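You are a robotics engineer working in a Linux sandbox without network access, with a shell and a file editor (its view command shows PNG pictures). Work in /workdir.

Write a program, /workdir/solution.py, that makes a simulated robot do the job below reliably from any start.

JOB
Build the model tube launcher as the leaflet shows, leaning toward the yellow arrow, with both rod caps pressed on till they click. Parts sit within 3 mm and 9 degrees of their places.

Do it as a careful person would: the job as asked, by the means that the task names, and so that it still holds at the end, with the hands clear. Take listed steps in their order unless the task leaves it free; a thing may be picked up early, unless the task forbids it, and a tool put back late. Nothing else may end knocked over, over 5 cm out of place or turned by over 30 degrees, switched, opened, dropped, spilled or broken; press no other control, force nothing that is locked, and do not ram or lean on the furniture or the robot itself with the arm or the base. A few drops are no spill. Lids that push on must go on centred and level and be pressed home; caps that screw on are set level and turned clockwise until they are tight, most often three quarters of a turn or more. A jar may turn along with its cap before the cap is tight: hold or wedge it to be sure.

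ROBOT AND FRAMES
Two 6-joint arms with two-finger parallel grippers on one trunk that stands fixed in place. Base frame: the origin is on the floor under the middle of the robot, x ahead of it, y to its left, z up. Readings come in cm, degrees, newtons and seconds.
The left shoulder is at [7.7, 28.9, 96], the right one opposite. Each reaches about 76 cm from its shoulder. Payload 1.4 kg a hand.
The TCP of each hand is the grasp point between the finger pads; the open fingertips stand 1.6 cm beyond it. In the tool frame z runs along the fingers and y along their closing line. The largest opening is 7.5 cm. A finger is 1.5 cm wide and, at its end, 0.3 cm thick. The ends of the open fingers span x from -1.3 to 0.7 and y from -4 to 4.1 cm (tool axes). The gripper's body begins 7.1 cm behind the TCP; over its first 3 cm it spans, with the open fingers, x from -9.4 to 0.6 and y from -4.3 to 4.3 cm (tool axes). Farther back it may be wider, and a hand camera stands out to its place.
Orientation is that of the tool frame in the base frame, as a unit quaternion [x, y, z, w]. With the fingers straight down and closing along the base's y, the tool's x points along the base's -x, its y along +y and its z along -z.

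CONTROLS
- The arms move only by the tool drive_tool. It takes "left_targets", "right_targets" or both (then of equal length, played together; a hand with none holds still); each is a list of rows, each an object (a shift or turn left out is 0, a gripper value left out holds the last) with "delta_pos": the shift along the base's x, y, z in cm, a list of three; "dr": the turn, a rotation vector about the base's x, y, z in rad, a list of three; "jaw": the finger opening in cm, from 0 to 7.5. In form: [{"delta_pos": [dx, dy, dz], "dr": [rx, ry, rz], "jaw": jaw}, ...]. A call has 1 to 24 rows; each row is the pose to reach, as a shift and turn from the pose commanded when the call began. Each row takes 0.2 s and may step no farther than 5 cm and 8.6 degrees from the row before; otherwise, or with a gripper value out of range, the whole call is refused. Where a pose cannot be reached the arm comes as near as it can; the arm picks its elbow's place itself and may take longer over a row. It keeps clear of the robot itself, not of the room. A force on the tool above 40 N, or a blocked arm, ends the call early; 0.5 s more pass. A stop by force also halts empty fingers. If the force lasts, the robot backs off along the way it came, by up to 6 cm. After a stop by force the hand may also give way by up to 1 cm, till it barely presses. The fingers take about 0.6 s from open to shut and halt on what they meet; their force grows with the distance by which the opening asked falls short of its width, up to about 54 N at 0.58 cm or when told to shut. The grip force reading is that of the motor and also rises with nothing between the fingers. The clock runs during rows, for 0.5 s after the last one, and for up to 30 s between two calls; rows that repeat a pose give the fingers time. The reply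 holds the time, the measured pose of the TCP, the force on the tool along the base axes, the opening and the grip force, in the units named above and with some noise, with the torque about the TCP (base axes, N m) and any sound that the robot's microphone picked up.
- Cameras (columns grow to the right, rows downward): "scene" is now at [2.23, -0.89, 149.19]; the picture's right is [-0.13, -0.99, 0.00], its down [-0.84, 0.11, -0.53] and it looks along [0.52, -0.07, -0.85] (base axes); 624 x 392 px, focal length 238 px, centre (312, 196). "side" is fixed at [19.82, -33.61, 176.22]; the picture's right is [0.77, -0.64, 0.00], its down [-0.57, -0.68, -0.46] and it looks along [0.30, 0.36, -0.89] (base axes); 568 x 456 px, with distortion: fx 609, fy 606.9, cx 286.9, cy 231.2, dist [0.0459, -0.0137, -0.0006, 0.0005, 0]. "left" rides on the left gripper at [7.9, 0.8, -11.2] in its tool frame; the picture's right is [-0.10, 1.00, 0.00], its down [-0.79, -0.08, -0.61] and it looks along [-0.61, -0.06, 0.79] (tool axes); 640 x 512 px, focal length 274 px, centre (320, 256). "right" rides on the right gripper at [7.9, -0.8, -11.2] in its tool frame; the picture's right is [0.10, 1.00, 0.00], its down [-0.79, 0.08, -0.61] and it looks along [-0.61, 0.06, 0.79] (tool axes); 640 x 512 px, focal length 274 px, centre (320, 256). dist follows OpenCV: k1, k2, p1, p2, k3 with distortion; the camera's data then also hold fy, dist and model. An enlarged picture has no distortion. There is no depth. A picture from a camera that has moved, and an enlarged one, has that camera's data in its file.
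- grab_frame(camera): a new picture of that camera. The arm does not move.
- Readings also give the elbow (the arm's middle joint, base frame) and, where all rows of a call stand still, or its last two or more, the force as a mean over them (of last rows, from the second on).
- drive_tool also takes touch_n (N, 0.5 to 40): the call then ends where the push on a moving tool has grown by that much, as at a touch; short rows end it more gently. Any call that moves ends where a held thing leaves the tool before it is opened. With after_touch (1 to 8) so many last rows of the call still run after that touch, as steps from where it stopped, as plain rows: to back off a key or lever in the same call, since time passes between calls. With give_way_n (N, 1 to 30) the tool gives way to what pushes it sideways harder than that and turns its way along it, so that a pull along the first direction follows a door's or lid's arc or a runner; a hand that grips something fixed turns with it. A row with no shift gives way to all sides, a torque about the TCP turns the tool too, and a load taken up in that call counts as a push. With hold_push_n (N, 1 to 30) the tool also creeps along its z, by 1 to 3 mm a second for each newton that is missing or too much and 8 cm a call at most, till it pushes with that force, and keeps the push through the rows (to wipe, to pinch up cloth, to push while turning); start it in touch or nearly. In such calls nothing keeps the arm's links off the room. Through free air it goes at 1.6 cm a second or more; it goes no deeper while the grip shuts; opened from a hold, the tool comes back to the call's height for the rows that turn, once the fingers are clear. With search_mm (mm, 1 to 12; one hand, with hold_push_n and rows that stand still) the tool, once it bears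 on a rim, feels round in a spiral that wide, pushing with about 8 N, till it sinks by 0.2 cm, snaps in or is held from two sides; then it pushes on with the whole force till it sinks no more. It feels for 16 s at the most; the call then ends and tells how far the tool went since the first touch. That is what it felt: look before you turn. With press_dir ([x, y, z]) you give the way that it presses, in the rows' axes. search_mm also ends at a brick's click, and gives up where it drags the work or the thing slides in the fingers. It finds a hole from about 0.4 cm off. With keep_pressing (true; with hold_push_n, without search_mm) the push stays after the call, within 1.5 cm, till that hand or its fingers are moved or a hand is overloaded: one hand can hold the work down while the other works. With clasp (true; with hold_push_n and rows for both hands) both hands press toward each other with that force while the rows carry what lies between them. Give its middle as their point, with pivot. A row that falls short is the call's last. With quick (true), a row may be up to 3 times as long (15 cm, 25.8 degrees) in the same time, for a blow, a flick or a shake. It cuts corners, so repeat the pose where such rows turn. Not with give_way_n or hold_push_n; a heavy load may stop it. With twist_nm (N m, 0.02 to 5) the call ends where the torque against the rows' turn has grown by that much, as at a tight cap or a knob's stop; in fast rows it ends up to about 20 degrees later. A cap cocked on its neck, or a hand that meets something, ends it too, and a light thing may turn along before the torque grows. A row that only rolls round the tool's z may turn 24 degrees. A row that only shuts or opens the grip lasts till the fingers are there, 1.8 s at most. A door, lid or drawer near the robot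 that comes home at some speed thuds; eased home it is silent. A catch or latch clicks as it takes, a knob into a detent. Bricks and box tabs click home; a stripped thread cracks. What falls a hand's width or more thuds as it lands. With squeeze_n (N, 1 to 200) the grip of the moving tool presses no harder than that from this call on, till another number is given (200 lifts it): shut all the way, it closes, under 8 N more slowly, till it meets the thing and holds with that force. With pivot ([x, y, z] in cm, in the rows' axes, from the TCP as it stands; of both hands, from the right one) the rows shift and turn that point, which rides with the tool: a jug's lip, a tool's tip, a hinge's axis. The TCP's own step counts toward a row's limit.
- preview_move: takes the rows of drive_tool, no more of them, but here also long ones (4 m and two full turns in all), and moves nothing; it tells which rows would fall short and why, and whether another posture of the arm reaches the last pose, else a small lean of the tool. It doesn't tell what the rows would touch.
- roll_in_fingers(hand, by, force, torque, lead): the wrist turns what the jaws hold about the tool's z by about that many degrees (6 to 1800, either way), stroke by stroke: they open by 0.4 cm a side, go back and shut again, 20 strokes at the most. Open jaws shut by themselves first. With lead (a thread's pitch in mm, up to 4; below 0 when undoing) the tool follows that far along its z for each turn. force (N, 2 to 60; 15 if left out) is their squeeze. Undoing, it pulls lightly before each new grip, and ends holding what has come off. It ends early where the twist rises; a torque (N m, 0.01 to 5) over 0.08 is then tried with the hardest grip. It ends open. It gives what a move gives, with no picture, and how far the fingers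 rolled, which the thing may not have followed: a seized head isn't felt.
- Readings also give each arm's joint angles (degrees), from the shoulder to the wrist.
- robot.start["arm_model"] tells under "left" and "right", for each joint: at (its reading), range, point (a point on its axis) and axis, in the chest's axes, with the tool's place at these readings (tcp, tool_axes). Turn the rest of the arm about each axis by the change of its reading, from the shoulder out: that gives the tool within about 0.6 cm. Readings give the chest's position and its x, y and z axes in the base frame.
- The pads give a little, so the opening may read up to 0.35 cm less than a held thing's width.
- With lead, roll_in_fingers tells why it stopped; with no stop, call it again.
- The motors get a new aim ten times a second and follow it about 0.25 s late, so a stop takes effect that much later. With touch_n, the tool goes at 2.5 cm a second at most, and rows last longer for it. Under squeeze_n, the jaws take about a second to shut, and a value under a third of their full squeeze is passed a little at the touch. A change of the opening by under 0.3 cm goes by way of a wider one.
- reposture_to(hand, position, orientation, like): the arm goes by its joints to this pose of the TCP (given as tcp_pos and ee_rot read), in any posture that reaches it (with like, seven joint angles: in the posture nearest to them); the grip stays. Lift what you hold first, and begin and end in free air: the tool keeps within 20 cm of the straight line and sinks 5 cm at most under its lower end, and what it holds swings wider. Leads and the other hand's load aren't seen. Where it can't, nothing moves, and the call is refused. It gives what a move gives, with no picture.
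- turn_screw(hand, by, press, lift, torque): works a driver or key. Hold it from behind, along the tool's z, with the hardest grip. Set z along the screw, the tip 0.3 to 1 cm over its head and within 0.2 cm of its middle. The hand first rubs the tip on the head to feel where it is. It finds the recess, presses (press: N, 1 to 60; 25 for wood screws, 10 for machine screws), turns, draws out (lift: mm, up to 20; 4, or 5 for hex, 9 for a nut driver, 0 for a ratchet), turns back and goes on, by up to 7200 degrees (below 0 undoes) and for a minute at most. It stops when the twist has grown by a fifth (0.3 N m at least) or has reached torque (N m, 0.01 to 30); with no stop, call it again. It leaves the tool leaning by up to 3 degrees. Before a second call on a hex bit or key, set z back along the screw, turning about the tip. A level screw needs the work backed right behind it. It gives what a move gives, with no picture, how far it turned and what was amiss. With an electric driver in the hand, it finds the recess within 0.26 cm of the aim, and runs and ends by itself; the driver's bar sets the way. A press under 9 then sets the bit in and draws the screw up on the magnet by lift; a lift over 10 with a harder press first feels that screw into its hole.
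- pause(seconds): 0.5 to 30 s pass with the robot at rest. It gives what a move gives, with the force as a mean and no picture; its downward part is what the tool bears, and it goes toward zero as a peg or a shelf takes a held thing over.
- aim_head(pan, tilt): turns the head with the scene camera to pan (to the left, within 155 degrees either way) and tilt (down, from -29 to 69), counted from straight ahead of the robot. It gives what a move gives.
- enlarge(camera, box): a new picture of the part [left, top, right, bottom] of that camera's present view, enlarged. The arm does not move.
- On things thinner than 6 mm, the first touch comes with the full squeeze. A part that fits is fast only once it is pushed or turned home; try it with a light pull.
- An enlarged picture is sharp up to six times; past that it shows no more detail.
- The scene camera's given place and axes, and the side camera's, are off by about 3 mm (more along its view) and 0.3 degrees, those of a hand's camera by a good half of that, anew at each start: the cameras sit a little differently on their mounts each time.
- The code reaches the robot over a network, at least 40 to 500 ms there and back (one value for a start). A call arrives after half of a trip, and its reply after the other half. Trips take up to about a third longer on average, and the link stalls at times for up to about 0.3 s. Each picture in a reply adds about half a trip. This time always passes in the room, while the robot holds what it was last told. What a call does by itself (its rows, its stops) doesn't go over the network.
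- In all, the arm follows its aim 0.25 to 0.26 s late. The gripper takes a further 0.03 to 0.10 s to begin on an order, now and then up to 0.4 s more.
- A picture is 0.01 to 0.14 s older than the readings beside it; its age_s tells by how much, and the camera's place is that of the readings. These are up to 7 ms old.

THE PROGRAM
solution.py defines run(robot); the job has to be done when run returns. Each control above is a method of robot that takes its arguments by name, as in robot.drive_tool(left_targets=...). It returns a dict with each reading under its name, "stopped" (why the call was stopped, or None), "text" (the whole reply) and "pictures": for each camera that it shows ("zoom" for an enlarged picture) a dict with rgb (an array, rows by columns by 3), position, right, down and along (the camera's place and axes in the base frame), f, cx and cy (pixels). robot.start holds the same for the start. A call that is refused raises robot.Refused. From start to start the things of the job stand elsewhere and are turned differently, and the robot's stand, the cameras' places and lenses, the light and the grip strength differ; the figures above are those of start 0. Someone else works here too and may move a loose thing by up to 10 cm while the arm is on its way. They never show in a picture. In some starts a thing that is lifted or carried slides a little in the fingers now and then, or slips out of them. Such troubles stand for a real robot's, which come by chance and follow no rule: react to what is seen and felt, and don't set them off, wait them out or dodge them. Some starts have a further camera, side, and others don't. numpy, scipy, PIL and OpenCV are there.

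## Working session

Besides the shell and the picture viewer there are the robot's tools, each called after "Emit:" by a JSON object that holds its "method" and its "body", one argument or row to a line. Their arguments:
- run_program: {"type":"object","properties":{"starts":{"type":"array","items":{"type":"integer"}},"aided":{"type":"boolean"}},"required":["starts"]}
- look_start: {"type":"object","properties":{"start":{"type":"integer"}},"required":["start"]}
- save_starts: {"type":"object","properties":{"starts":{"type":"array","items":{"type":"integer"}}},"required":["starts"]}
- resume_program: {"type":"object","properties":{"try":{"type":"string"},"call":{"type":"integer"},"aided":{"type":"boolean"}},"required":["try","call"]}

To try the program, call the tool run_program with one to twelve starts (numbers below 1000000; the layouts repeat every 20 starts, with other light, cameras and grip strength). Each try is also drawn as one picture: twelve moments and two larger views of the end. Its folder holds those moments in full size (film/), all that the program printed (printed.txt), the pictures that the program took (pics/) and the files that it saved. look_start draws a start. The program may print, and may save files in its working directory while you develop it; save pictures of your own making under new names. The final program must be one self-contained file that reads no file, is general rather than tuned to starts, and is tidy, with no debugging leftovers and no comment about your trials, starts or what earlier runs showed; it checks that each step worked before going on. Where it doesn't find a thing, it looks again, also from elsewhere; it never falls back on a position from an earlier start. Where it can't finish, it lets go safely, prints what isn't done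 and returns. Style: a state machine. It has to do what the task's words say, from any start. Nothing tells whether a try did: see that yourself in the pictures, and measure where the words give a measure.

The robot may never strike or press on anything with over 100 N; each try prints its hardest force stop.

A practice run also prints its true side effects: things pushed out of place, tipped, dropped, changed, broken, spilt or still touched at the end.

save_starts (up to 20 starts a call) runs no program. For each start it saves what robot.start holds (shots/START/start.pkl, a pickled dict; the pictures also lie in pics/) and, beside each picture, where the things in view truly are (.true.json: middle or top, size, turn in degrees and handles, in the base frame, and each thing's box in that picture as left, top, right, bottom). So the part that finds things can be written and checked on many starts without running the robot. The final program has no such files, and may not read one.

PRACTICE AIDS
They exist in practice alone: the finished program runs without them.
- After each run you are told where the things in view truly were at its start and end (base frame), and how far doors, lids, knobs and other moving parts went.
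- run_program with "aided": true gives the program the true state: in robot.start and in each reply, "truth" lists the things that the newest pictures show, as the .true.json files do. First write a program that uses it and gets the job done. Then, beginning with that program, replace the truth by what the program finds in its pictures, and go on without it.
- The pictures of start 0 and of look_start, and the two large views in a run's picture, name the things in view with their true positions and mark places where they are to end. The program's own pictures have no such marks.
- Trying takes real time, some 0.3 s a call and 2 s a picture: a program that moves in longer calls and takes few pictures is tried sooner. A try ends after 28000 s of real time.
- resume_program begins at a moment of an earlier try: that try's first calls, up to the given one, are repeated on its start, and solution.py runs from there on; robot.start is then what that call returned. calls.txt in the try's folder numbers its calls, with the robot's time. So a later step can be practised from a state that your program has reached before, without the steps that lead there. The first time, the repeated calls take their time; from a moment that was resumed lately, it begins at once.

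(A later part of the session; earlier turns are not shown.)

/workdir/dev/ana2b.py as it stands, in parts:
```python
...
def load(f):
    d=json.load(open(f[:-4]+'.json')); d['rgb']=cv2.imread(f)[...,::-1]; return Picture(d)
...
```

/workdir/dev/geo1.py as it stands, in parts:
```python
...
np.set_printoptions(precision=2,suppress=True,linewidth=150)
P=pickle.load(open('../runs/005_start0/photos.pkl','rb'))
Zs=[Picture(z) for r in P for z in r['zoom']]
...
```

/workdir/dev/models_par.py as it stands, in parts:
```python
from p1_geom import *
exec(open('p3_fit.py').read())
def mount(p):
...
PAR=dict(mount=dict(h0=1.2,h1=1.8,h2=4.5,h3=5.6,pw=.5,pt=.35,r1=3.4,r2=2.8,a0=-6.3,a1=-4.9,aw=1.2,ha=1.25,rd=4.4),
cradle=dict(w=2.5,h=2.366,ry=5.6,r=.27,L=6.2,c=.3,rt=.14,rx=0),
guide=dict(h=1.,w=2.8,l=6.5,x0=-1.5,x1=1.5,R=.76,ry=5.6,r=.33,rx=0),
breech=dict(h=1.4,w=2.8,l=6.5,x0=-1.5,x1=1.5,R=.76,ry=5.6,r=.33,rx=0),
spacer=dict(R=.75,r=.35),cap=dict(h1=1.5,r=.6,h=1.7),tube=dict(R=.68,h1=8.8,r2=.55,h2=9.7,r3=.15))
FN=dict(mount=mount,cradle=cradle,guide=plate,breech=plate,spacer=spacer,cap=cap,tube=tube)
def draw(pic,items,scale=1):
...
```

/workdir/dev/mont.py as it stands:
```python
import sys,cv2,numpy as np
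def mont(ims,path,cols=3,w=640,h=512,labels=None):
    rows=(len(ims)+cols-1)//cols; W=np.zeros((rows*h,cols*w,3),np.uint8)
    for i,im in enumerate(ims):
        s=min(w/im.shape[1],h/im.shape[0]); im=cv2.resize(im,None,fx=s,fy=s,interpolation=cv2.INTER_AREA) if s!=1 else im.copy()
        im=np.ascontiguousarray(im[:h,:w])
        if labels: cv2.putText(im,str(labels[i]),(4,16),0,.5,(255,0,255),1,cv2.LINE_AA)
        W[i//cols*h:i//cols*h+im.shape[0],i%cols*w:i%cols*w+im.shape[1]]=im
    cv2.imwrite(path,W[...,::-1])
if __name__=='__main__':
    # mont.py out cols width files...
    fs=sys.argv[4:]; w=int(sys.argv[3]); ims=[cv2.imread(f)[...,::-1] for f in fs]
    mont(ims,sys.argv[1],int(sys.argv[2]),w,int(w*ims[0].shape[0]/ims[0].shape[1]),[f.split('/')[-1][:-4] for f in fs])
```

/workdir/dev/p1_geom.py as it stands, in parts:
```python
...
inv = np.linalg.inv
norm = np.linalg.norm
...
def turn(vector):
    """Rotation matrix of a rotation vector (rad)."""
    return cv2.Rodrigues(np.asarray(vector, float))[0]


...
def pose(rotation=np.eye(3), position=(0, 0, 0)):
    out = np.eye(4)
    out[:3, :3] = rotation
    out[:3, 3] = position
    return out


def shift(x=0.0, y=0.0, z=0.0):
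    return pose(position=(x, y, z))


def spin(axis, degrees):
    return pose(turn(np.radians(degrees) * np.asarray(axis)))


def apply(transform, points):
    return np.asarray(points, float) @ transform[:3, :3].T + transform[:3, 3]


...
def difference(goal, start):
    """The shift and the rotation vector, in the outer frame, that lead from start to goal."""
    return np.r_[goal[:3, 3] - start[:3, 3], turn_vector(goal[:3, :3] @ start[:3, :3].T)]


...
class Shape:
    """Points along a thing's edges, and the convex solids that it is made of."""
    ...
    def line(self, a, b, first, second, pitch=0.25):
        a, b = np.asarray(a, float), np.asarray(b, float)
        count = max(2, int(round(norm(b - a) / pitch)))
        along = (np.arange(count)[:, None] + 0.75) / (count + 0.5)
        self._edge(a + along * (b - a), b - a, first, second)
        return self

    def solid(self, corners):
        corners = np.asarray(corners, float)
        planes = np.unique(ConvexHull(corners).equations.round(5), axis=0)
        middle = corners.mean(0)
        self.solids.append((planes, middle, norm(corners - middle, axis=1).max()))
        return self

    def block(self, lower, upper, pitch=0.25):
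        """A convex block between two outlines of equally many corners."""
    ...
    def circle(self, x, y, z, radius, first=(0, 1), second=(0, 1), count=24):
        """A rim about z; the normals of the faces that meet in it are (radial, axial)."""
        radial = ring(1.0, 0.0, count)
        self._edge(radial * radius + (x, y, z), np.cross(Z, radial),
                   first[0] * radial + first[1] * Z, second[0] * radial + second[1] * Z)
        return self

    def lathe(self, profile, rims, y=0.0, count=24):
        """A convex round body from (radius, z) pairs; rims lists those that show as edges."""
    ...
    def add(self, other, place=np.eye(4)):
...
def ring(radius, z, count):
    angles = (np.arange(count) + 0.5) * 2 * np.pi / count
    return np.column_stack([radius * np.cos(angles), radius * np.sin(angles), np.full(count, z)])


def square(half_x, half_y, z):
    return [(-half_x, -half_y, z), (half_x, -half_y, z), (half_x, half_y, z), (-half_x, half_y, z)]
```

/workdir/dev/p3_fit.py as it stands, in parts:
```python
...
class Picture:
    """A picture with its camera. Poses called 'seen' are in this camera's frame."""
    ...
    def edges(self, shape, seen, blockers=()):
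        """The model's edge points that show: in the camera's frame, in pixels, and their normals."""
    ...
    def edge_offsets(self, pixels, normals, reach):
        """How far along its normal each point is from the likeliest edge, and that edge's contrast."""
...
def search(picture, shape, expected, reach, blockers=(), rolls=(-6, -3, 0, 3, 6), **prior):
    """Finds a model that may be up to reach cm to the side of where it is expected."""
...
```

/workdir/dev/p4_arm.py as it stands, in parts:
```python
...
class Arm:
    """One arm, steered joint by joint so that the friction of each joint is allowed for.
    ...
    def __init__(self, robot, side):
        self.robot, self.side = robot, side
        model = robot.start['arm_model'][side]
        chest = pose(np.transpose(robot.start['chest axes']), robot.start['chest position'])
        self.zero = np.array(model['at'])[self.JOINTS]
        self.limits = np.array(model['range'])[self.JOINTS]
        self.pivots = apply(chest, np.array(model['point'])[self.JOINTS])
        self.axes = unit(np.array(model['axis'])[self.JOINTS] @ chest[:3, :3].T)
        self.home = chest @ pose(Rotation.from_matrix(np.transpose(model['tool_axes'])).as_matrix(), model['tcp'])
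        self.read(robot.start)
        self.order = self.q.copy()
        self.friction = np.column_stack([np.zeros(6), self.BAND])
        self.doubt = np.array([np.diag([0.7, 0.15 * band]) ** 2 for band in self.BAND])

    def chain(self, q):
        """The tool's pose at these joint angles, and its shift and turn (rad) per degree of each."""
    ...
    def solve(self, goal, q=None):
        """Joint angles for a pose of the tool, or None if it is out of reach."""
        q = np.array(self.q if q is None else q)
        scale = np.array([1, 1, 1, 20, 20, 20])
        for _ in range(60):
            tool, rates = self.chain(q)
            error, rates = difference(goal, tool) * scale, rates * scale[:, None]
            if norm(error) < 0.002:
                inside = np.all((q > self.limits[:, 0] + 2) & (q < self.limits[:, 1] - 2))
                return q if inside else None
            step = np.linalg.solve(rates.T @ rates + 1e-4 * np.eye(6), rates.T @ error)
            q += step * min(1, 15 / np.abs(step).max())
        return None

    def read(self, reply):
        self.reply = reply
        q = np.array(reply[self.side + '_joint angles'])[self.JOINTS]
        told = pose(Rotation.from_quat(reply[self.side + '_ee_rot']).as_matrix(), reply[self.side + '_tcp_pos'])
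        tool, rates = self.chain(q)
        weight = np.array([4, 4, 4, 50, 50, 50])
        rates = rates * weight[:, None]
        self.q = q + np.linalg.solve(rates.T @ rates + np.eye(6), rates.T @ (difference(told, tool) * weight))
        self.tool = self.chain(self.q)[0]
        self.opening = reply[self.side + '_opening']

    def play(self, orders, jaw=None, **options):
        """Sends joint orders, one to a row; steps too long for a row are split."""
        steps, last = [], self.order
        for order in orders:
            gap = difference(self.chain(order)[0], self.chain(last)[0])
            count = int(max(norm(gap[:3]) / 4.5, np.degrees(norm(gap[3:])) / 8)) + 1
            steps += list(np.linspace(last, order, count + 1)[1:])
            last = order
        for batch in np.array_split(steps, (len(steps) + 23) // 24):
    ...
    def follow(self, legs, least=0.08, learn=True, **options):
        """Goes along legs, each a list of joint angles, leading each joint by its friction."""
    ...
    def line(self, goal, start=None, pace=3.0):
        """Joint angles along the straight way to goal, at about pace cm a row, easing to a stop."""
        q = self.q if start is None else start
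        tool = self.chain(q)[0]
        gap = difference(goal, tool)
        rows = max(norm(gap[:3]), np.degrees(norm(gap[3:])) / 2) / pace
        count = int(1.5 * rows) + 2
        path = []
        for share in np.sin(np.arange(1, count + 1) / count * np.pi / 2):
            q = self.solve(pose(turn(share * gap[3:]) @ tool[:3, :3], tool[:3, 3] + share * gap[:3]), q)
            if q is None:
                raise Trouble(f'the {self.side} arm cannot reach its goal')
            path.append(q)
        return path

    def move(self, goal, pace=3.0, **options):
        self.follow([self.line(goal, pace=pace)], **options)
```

```bash
cd /workdir/dev; cat > geo2.py <<'EOF'
from models_par import *
import pickle
from mont import mont
from scipy.spatial import cKDTree
np.set_printoptions(precision=2,suppress=True,linewidth=150)
def tool(r,h): return pose(Rotation.from_quat(r[h+'_ee_rot']).as_matrix(),r[h+'_tcp_pos'])
obs=[]
E=pickle.load(open('../runs/009_start3/exp.pkl','rb'))
for e in E[:6]:
    pic=Picture(e['pic']); obs.append([pic,inv(pic.camera)@tool(e['r'],'right'),e['r']['right_opening'],0])
g=1
for s in range(20):
    st=pickle.load(open(f'../shots/{s}/start.pkl','rb'))
    for h in('left','right'):
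        pic=Picture(st['pictures'][h]); obs.append([pic,inv(pic.camera)@tool(st,h),st[h+'_opening'],g]); g+=1
def fingers(p,o):
    S=Shape()
    for s in(-1,1):
        sec=[[(-p['w%d'%i]+p['x'],s*(o/2+p['g']),p['z%d'%i]),(p['w%d'%i]+p['x'],s*(o/2+p['g']),p['z%d'%i]),(p['w%d'%i]+p['x'],s*(o/2+p['t%d'%i]),p['z%d'%i]),(-p['w%d'%i]+p['x'],s*(o/2+p['t%d'%i]),p['z%d'%i])] for i in range(4)]
        for i in range(3):
            a,b=np.array(sec[i]),np.array(sec[i+1]); S.solid(np.vstack([a,b]))
            S.line(a[0],b[0],-X,-s*Y,.15).line(a[2],b[2],X,X,.15)
        S.line(sec[0][1],sec[0][2],X,X,.07)
    return S
p=dict(x=0,g=0,z0=1.6,w0=.4,t0=.3,z1=-1.,w1=.75,t1=.55,z2=-5.,w2=1.2,t2=1.4,z3=-6.8,w3=1.5,t3=1.55)
if __name__=='__main__':
    ims=[draw(o[0],[(fingers(p,o[2]),o[1],())]) for o in obs[:6]]
    mont([cv2.resize(ims[0][180:400,90:550],None,fx=2.5,fy=2.5),ims[1],cv2.resize(ims[4][180:400,90:550],None,fx=2.5,fy=2.5),ims[5]],'../pics/m0.png',2,900,512)
EOF
python3 geo2.py
```

```text
(no output)
```

View /workdir/pics/m0.png

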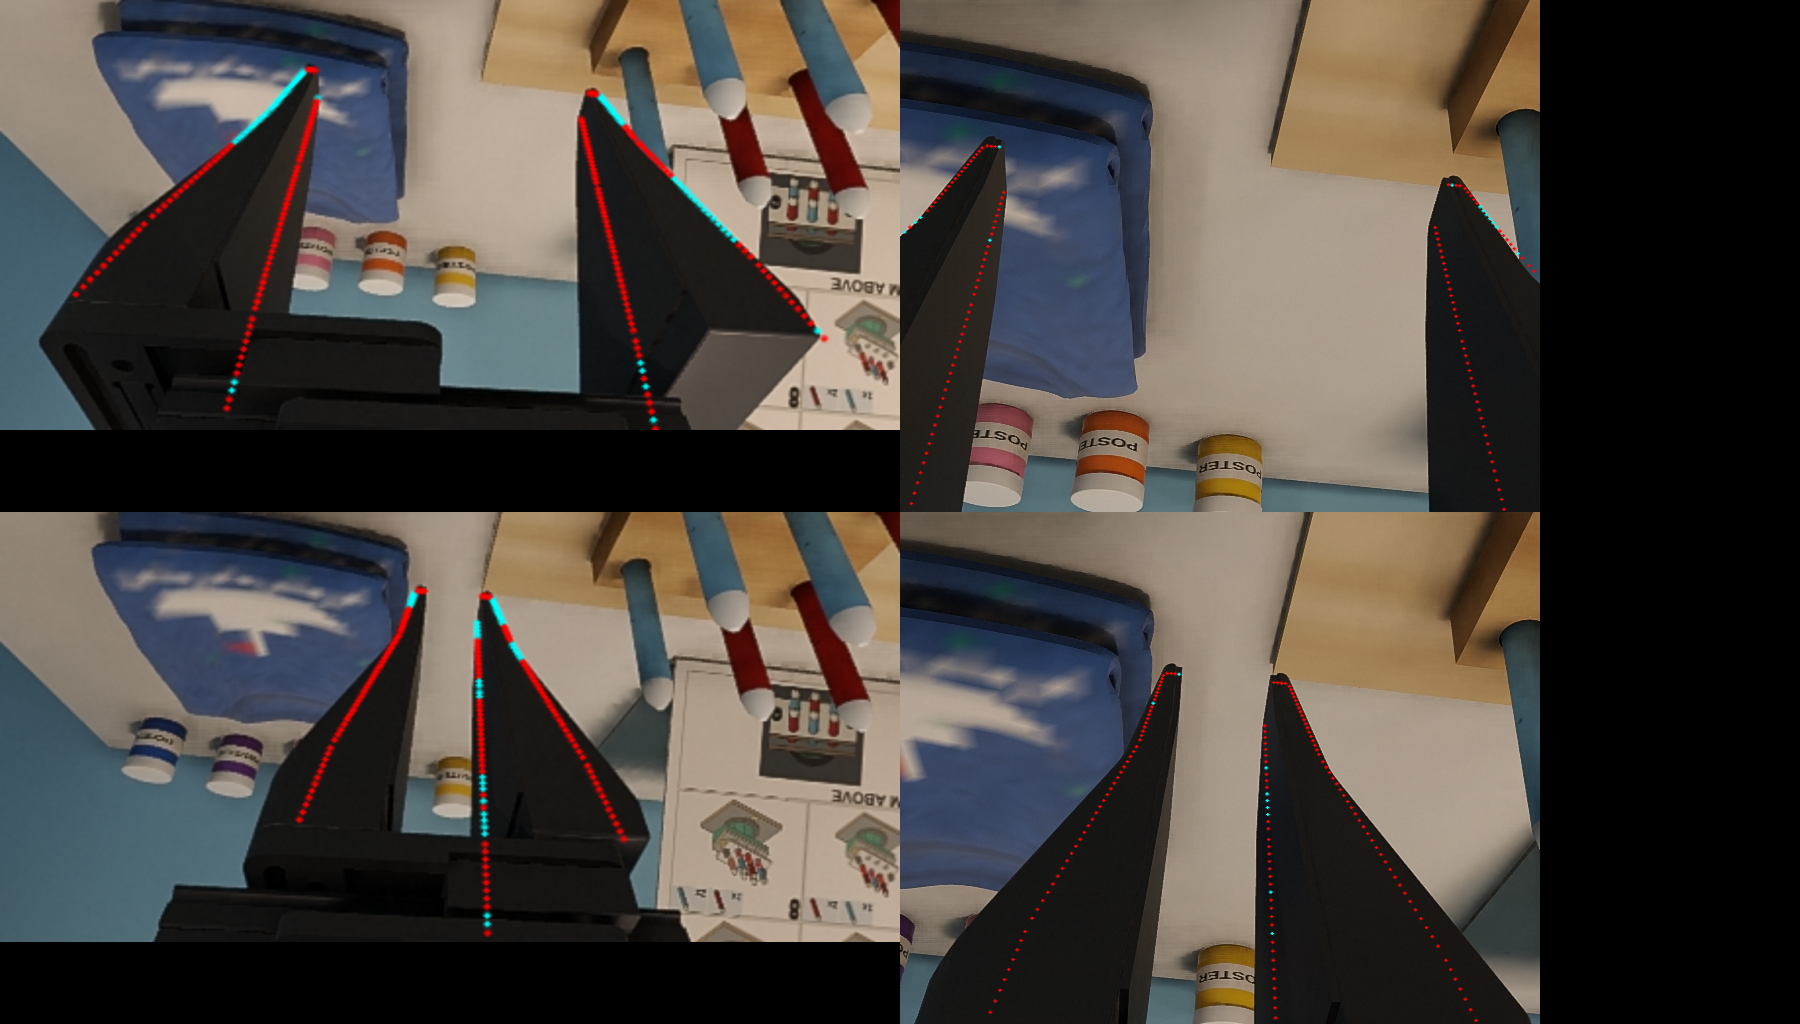

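```bash
cd /workdir/dev; python3 - <<'EOF'
import pickle,numpy as np
np.set_printoptions(precision=2,suppress=True,linewidth=150)
st=pickle.load(open('../shots/0/start.pkl','rb')); m=st['arm_model']['right']
R=np.array(m['tool_axes']).T
for a,p in zip(m['axis'],m['point']): print(R.T@a,R.T@(np.array(p)-m['tcp']))
print(m['range'])
EOF
python3 - <<'EOF'
import re
s=open('geo2.py').read()
i=s.index('def fingers'); 
s=s[:i]+'''def fingers(p,o):
    S=Shape()
    for s in(-1,1):
        sec=[[(p['a%d'%i],s*(o/2+p['g']),p['z%d'%i]),(p['b%d'%i],s*(o/2+p['g']),p['z%d'%i]),(p['b%d'%i],s*(o/2+p['t%d'%i]),p['z%d'%i]),(p['a%d'%i],s*(o/2+p['t%d'%i]),p['z%d'%i])] for i in range(3)]
        for i in range(2):
            a,b=np.array(sec[i]),np.array(sec[i+1]); S.solid(np.vstack([a,b]))
            S.line(a[0],b[0],-X,-s*Y,.15).line(a[2],b[2],X,X,.15)
        S.line(sec[0][1],sec[0][2],X,X,.07)
    return S
p=dict(g=0,z0=1.6,a0=-.5,b0=.5,t0=.3,z1=-1.,a1=-1.6,b1=.6,t1=.6,z2=-6.,a2=-4.5,b2=.6,t2=2.3)
if __name__=='__main__':
    names=list(p); G=max(o[3] for o in obs)+1; off=np.zeros((G,3)); n0=len(names)
    def seen(o): return shift(*off[o[3]])@o[1]
    for reach in(10,8,6,4,3,2,2,2):
        A=[];b=[];W=[]
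        for o in obs:
            pic=o[0]; z=pic.f/274; pts,px,n=pic.edges(fingers(p,o[2]),seen(o)); oo,c=pic.edge_offsets(px,n,reach*min(z,2))
            pull=np.column_stack([n,-(n*pts[:,:2]).sum(1)/pts[:,2]])*pic.f/pts[:,2:]
            J=np.zeros((len(pts),n0+3*G)); J[:,n0+3*o[3]:][:,:3]=pull
            for a,nm in enumerate(names):
                q=dict(p); q[nm]+=1e-4; p2=pic.edges(fingers(q,o[2]),seen(o))[0]; d,ix=cKDTree(p2).query(pts)
                J[:,a]=np.where(d<1e-3,((p2[ix]-pts)*pull).sum(1)/1e-4,0)
            A.append(J/z**.5);b.append(oo/z**.5);W.append(np.minimum(c/.15,1)*(3 if o[3]==0 else 1))
        A=np.vstack(A);b=np.concatenate(b);W=np.concatenate(W); x=np.zeros(A.shape[1])
        reg=np.diag([1e8 if nm in('z2',) else 30 for nm in names]+[300]*(3*G)); pr=np.r_[np.zeros(n0),off.ravel()]
        for wd in np.array([1,.6,.4,.3])*reach:
            w=W/(1+((b-A@x)/wd)**2)**2; x=np.linalg.solve(A.T@(A*w[:,None])+reg,A.T@(w*b)-reg@pr)
        for a,nm in enumerate(names): p[nm]+=x[a]
        off+=x[n0:].reshape(-1,3)
    print({n:round(float(v),3) for n,v in p.items()},'inl',np.mean(abs(b-A@x)<.9)); print(off[:8],off.std(0),off.mean(0))
    ims=[draw(o[0],[(fingers(p,o[2]),seen(o),())]) for o in obs[:8]]
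    mont([cv2.resize(ims[0][180:400,90:550],None,fx=2.5,fy=2.5),ims[1],cv2.resize(ims[6][180:400,90:550],None,fx=2.5,fy=2.5),ims[5]],'../pics/m0.png',2,700,400)
'''
open('geo2.py','w').write(s)
EOF
time python3 geo2.py
```

```text
[ 0. -0. -1.] [17.79 19.03  6.86]
[-0.65  0.76 -0.  ] [16.28 17.74  2.77]
[0. 0. 0.] [16.28 17.74  2.77]
[-0.65  0.76 -0.  ] [ 14.79  16.37 -23.56]
[-0.65  0.76 -0.  ] [ -4.39  -0.01 -24.02]
[ 0.76  0.65 -0.  ] [ -7.41  -2.56 -16.62]
[-0. -0.  1.] [ -4.4    0.   -13.09]
[[-148.0, 173.0], [-88.0, 118.0], [0.0, 0.0], [2.0, 175.0], [-88.0, 88.0], [2.0, 178.0], [-118.0, 118.0]]
{'g': 0.097, 'z0': 1.596, 'a0': -1.094, 'b0': 0.547, 't0': 0.295, 'z1': -1.162, 'a1': -2.993, 'b1': 0.596, 't1': 0.75, 'z2': -6.0, 'a2': -6.126, 'b2': 0.658, 't2': 2.7} inl 0.7942818636888718
[[-0.01 -0.06  0.31]
 [-0.04  0.23 -0.05]
 [ 0.12 -0.28 -0.39]
 [-0.19 -0.05 -0.03]
 [ 0.02 -0.02  0.14]
 [ 0.13 -0.03 -0.2 ]
 [-0.05  0.27  0.12]
 [ 0.03 -0.01 -0.02]] [0.13 0.13 0.15] [0.01 0.   0.  ]
real	0m12.393s
user	0m13.108s
sys	0m0.540s
```

View /workdir/pics/m0.png

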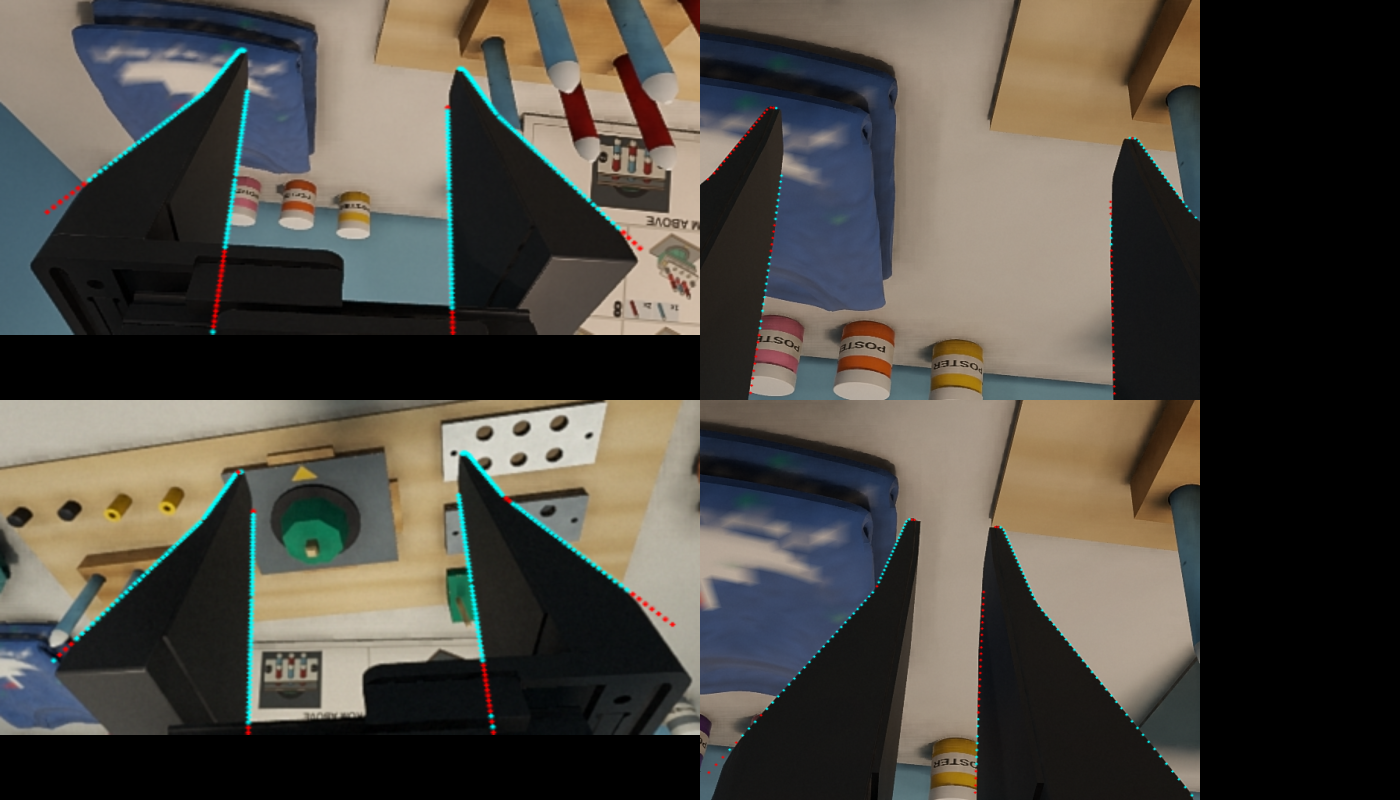

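```bash
cd /workdir/dev; cat > geo3.py <<'EOF'
from models_par import *
import pickle
from mont import mont
from scipy.spatial import cKDTree
np.set_printoptions(precision=2,suppress=True,linewidth=150)
P=pickle.load(open('../runs/005_start0/photos.pkl','rb'))
Zs=[Picture(z) for r in P for z in r['zoom']]
E=pickle.load(open('../runs/009_start3/exp.pkl','rb'))
pics=[Zs[14],Zs[15],Picture(P[9]['pic']),Picture(E[10]['pic']),Picture(E[11]['pic']),Picture(E[8]['pic'])]
def FNr(p):
    t=Shape().lathe([(p['R'],0),(p['R'],p['h1']),(p['r2'],p['h2']),(p['r3'],10.4)],[3]).circle(0,0,p['h1'],p['R'],(1,0),(1,0))
    s=Shape().block(square(p['w'],p['l'],0),square(p['w'],p['l'],2.2),.4)
    for x in(-3,3):
        for y in(-4.8,0,4.8): s.add(t,shift(x,y,.3)).circle(x,y,2.2,p['rh'])
    return s
def joint(FN,p,pics,seen,fixed=(),reaches=(8,6,4,3,2,2,2)):
    names=list(p); sh=FN(p)
    for reach in reaches:
        A=[];b=[];W=[]
        for j,pic in enumerate(pics):
            pts,px,n=pic.edges(sh,seen[j]); o,c=pic.edge_offsets(px,n,reach)
            pull=np.column_stack([n,-(n*pts[:,:2]).sum(1)/pts[:,2]])*pic.f/pts[:,2:]; pl=pull@seen[j][:3,:3]
            J=np.zeros((len(pts),len(names)+6*len(pics))); J[:,len(names)+6*j:][:,:6]=np.hstack([np.cross(apply(inv(seen[j]),pts),pl),pl])
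            for a,nm in enumerate(names):
                q=dict(p); q[nm]+=1e-4; p2=pic.edges(FN(q),seen[j])[0]; d,ix=cKDTree(p2).query(pts)
                J[:,a]=np.where(d<1e-3,((p2[ix]-pts)*pull).sum(1)/1e-4,0)
            A.append(J);b.append(o);W.append(np.minimum(c/.08,1))
        A=np.vstack(A);b=np.concatenate(b);W=np.concatenate(W); x=np.zeros(A.shape[1])
        reg=np.diag([30 if nm not in fixed else 1e8 for nm in names]+[100,100,100,1,1,1]*len(pics))
        for wd in np.array([1,.6,.4,.3])*reach:
            w=W/(1+((b-A@x)/wd)**2)**2; x=np.linalg.solve(A.T@(A*w[:,None])+reg,A.T@(w*b))
        for a,nm in enumerate(names): p[nm]+=x[a]
        for j in range(len(pics)): s=x[len(names)+6*j:][:6]; seen[j]=seen[j]@pose(turn(s[:3]),s[3:])
        sh=FN(p)
    print({n:round(float(v),3) for n,v in p.items()},'inl',np.mean(abs(b-A@x)<.9)); return sh
if __name__=='__main__':
    p=dict(R=.7,h1=8.9,r2=.52,h2=9.7,r3=.16,w=4.6,l=6.6,rh=.78)
    W=shift(55,-16.8,74.8); sh=FNr(p)
    fits=[search(pic,sh,inv(pic.camera)@W,2.5) for pic in pics]; print([(round(f.share,2),f.count) for f in fits])
    seen=[f.seen for f in fits]; seen[1]=seen[0]
    sh=joint(FNr,p,pics,seen,reaches=(12,10,8,6,4,3,2,2))
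    mont([draw(pic,[(sh,s,())]) for pic,s in zip(pics,seen)][:5],'../pics/m0.png',3,520,416)
EOF
time python3 geo3.py
```

```text
[(np.float64(0.67), 578), (np.float64(0.69), 89), (np.float64(0.69), 620), (np.float64(0.71), 729), (np.float64(0.51), 520), (np.float64(0.73), 696)]
{'R': 0.694, 'h1': 9.13, 'r2': 0.547, 'h2': 9.901, 'r3': 0.002, 'w': 4.745, 'l': 6.482, 'rh': 0.784} inl 0.7733635240839852
real	0m6.550s
user	0m7.242s
sys	0m0.304s
```

View /workdir/pics/m0.png

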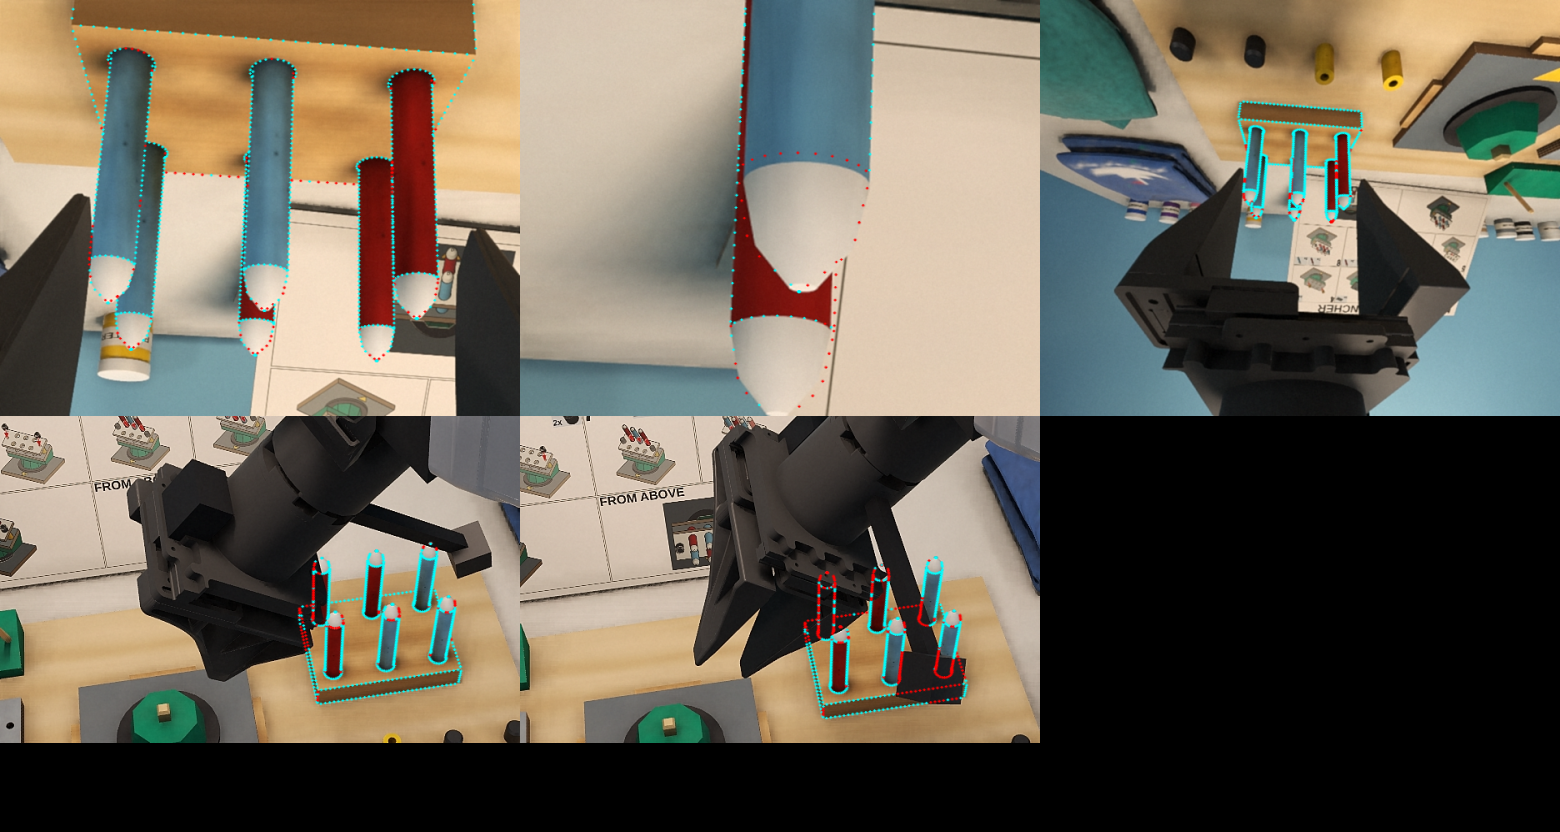

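```bash
cd /workdir/dev; cat > geo4.py <<'EOF'
from models_par import *
exec(open('p4_arm.py').read())
import pickle
np.set_printoptions(precision=2,suppress=True,linewidth=150,sign=' ',floatmode='fixed')
P=pickle.load(open('../runs/005_start0/photos.pkl','rb'))
class R: start=pickle.load(open('../shots/0/start.pkl','rb'))
A={h:Arm(R,h) for h in('left','right')}
PAR['cradle']['r']=.3
W=dict(c=('cradle',(60.5,22,74.8)),b=('breech',(51.9,22,74.8)),g=('guide',(43.1,22,74.8)),m=('mount',(48.5,3,74.8)))
off={}
for r in P[::-1]:
    k=r['tag'][0]
    if '_' not in r['tag']: continue
    n,w=W[k]; pic=Picture(r['zoom'][0]); a=A[r['hand']]
    f=search(pic,FN[n](PAR[n]),inv(pic.camera)@shift(*w),2.5)
    true=shift(*w)@inv(f.seen)@inv(pic.camera)@r['tool']; q=a.solve(r['tool'],np.array(r['q'])[a.JOINTS]); d=a.solve(true,q)-q
    off.setdefault(r['hand'],d); e=difference(true,a.chain(q+off[r['hand']])[0])
    print(f"{r['tag']:8s}",r['hand'][0],'%.2f'%f.share,q.round(0),d,'left over',e[:3],np.degrees(e[3:]))
EOF
python3 geo4.py
```

```text
m_low    r 0.83 [  50.00   36.00   93.00   32.00  116.00   28.00] [-0.82  0.27 -0.11 -0.64 -0.62  0.18] left over [ 0.00  0.00  0.00] [-0.00  0.00 -0.00]
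m_side   l 0.92 [ 44.00  38.00  79.00  51.00 106.00 -44.00] [-1.02  0.89 -0.09  0.64 -1.11 -3.44] left over [ 0.00 -0.00  0.00] [ 0.00  0.00  0.00]
m_front  l 0.91 [ 34.00  45.00  60.00  61.00  96.00  34.00] [-0.77  0.96 -0.83  1.01 -1.30 -3.49] left over [-0.01 -0.31  0.29] [-0.30 -0.16 -0.34]
g_front  l 1.00 [ 12.00  38.00  85.00  55.00  90.00   9.00] [-0.41  1.07 -1.26  1.22 -1.38 -3.41] left over [ 0.27 -0.55  0.34] [-0.34 -0.35 -0.58]
g_side   l 1.00 [ 20.00  34.00  95.00  52.00  90.00 -70.00] [-1.02  0.74 -0.30  0.21 -1.11 -3.50] left over [ 0.33 -0.12  0.16] [-0.26 -0.75 -0.06]
b_side   l 1.00 [ 18.00  37.00  84.00  46.00  94.00 -75.00] [-0.93  1.01 -0.71  0.88 -1.35 -3.44] left over [ 0.17 -0.20  0.17] [-0.30 -0.17 -0.14]
c_side   l 0.99 [ 16.00  39.00  83.00  38.00  95.00 -74.00] [-0.96  1.00 -0.54  0.77 -1.58 -3.37] left over [ 0.13 -0.23  0.09] [-0.51 -0.09 -0.14]
c_front  l 0.96 [ 10.00  40.00  75.00  38.00  96.00   9.00] [-0.39  0.68 -0.39  0.75 -1.36 -3.23] left over [ 0.05 -0.66  0.32] [-0.38 -0.35 -0.55]
```

```bash
cd /workdir/dev; cat > p2_models.py <<'EOF'
# ---------------------------------------------------------------- the kit and the hand

DOWN = pose(np.diag([-1.0, 1.0, -1.0]))
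SLOPE = shift(z=2.366) @ spin(Y, -25)
PEG_FOOT, PEG_TOP = 4.5, 5.9
ROD_Y, ROD_LENGTH = 5.6, 6.2
BREECH, SPACER, GUIDE, CAP, TUBE = 1.4, 2.6, 1.0, 1.7, 10.4
STACK = BREECH + SPACER + GUIDE
TUBE_FOOT = 0.3
RACK_HOLES = [(x, y) for x in (-3, 3) for y in (-4.8, 0, 4.8)]
ARROW = [(-6.3, 0, 1.22), (-4.9, -1.2, 1.22), (-4.9, 1.2, 1.22)]


def mount_shape():
    shape = Shape().block(square(6.5, 7.5, 0), square(6.5, 7.5, 1.2), 0.4)
    shape.lathe([(4.39, 1.2), (4.39, 1.8)], [0, 1], count=56)
    shape.block(ring(3.4, 1.8, 8), ring(2.8, PEG_FOOT, 8))
    shape.block(square(0.5, 0.5, PEG_FOOT), square(0.5, 0.5, 5.6), 0.15)
    shape.block(square(0.5, 0.5, 5.6), square(0.35, 0.35, PEG_TOP), 0.15)
    for i in range(3):
        shape.line(ARROW[i - 1], ARROW[i], Z, Z, 0.2)
    return shape


def cradle_shape():
    foot = square(2.5, 6.5, 0)
    top = [(x, y, SLOPE[2, 3] + x * SLOPE[2, 0] / SLOPE[0, 0]) for x, y, _ in foot]
    rods = Shape()
    for y in (-ROD_Y, ROD_Y):
        rods.lathe([(0.3, 0), (0.3, ROD_LENGTH - 0.3), (0.135, ROD_LENGTH)], [0, 1, 2], y, 12)
    return Shape().block(foot, top).add(rods, SLOPE)


def plate_shape(height):
    shape = Shape().block(square(2.8, 6.5, 0), square(2.8, 6.5, height))
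    for y in (-3, 0, 3):
        shape.circle(-1.5, y, height, 0.75, count=20).circle(1.5, y, height, 0.75, count=20)
    return shape.circle(0, -ROD_Y, height, 0.33, count=12).circle(0, ROD_Y, height, 0.33, count=12)


def spacer_shape():
    return Shape().lathe([(0.75, 0), (0.75, SPACER)], [0, 1], count=36).circle(0, 0, SPACER, 0.35)


def cap_shape():
    return Shape().lathe([(0.8, 0), (0.8, 1.5), (0.6, CAP)], [0, 1, 2], count=36)


def tube_shape():
    shape = Shape().lathe([(0.7, 0), (0.7, 9.2), (0.53, 9.9), (0.15, TUBE)], [0, 3], count=36)
    return shape.circle(0, 0, 9.2, 0.7, (1, 0), (1, 0), 36)


def rack_shape():
    shape = Shape().block(square(4.7, 6.5, 0), square(4.7, 6.5, 2.2), 0.4)
    for x, y in RACK_HOLES:
        shape.circle(x, y, 2.2, 0.78)
    return shape


def hand_shape(opening):
    """The fingers and the gripper's body in the tool's frame."""
    shape = Shape().solid(np.array(square(5, 5.5, -6.3) + square(5, 5.5, -10)) - 4.4 * X)
    for side in (-1, 1):
        inner = side * (opening / 2 + 0.1)
        cuts = [np.array([(back, inner, z), (front, inner, z), (front, inner + side * thick, z),
                          (back, inner + side * thick, z)])
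                for z, back, front, thick in ((1.6, -1.09, 0.55, 0.2), (-1.16, -2.99, 0.6, 0.65),
                                              (-4.5, -5.15, 0.64, 2.0), (-6.5, -6.45, 0.66, 2.4))]
        for a, b in zip(cuts, cuts[1:]):
            shape.solid(np.vstack([a, b]))
        for a, b in zip(cuts[:2], cuts[1:3]):
            shape.line(a[0], b[0], -X, -side * Y, 0.15).line(a[2], b[2], X, X, 0.15)
        shape.line(cuts[0][1], cuts[0][2], X, X, 0.05)
    return shape


EOF
python3 - <<'EOF'
s=open('p4_arm.py').read()
s=s.replace('''        self.read(robot.start)
''','''        self.offset = np.zeros(6)
        self.read(robot.start)
        self.lens = Picture(robot.start['pictures'][side])
        self.eye = inv(self.tool) @ self.lens.camera
''')
s=s.replace('''        q = np.array(self.q if q is None else q)
''','''        q = (self.q if q is None else q) + self.offset
''')
s=s.replace('''return q if inside else None''','''return q - self.offset if inside else None''')
s=s.replace('''        self.tool = self.chain(self.q)[0]
        self.opening = reply[self.side + '_opening']
''','''        self.opening = reply[self.side + '_opening']

    @property
    def tool(self):
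        return self.chain(self.q + self.offset)[0]

    @property
    def camera(self):
        return self.tool @ self.eye
''')
s=s.replace('''        tool = self.chain(q)[0]
        gap = difference(goal, tool)''','''        tool = self.chain(q + self.offset)[0]
        gap = difference(goal, tool)''')
i=s.index('    def move(self')
s=s[:i]+'''    def move(self, *goals, pace=3.0, **options):
        legs = []
        for goal in goals:
            legs.append(self.line(goal, legs[-1][-1] if legs else None, pace))
        self.follow(legs, **options)

    def travel(self, goal, height, **options):
        """Goes up to at least this height, across, and down to goal."""
        top = max(height, goal[2, 3])
        up, over = shift(z=max(top - self.tool[2, 3], 0)) @ self.tool, shift(z=top - goal[2, 3]) @ goal
        self.move(up, over, goal, pace=3.5, **options)

    def settle(self, goal, point, axis, tolerance):
        """Brings a point of the tool to where goal has it; the wrist makes up the last bit across axis."""
        across = np.eye(3) - np.outer(axis, axis)
        for _ in range(6):
            tool, rates = self.chain(self.q + self.offset)
            gap, twist = apply(goal, point) - apply(tool, point), difference(goal, tool)[3:]
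            if norm(across @ gap) > 0.3 or abs(gap @ axis) > max(0.15, tolerance) or norm(twist) > 0.02:
                self.move(goal, pace=1.5)
            elif norm(across @ gap) > tolerance or abs(twist @ axis) > tolerance / 8:
                moves = rates[:3, 3:] + np.cross(rates[3:, 3:].T, apply(tool, point) - tool[:3, 3]).T
                rates = np.vstack([across @ moves, axis @ rates[3:, 3:]])
                step = np.linalg.lstsq(rates, np.r_[across @ gap, twist @ axis], rcond=None)[0]
                self.follow([[self.q + np.r_[0, 0, 0, np.clip(step, -1.5, 1.5)]]], least=0.04)
            else:
                return

    def set_jaw(self, opening, **options):
        self.play([self.q + self.friction[:, 0]] * 4, jaw=opening, **options)

    def look(self, points, margin=0.8):
        """A picture by the hand's camera, enlarged round these points."""
        return enlarged(self.robot, self.side, self.lens, apply(inv(self.camera), points), margin)

    def blocker(self):
        return hand_shape(self.opening), inv(self.eye), 0.12


'''
open('p4_arm.py','w').write(s)
s=open('p3_fit.py').read().rstrip()+'''


def enlarged(robot, name, lens, points, margin):
    """A new picture of camera name round points (in its frame); lens is any whole picture of it."""
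    pixels = lens.pixels(points)
    border = margin * lens.f / max(np.median(points[:, 2]), 5)
    low, high = np.maximum(pixels.min(0) - border, 0), np.minimum(pixels.max(0) + border, lens.size)
    size = lens.size * np.clip(((high - low) / lens.size).max(), 1 / 6, 1)
    corner = np.clip((low + high - size) / 2, 0, lens.size - size)
    return Picture(robot.enlarge(camera=name, box=np.r_[corner, corner + size].tolist())['pictures']['zoom'])


'''
open('p3_fit.py','w').write(s)
EOF
cat > exp6.py <<'EOF'
def run(robot):
    import pickle
    out={}
    for h,s in(('left',1),('right',-1)):
        a=Arm(robot,h); a.move(shift(25,45*s,102)@DOWN,pace=3.5)
    robot.aim_head(pan=0,tilt=52)
    d=robot.grab_frame(camera='scene')['pictures']['scene']; out['full']=d; lens=Picture(d)
    real=robot.enlarge
    class R:
        @staticmethod
        def enlarge(**k):
            r=real(**k); out.setdefault('zoom',[]).append(r['pictures']['zoom']); return r
    for c,hx,hy,top in(((48.5,3,74.8),9,9,6),((50,24,74.8),20,22,6),((50,-18,74.8),20,22,6)):
        pts=np.array(square(hx,hy,0)+square(hx,hy,top))+c
        enlarged(R,'scene',lens,apply(inv(lens.camera),pts),0)
    pickle.dump(out,open('exp.pkl','wb'))
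EOF
cd ..; cat dev/p1_geom.py dev/p2_models.py dev/p3_fit.py dev/p4_arm.py dev/exp6.py > solution.py; python3 -c "import solution"
```

```text
(no output)
```

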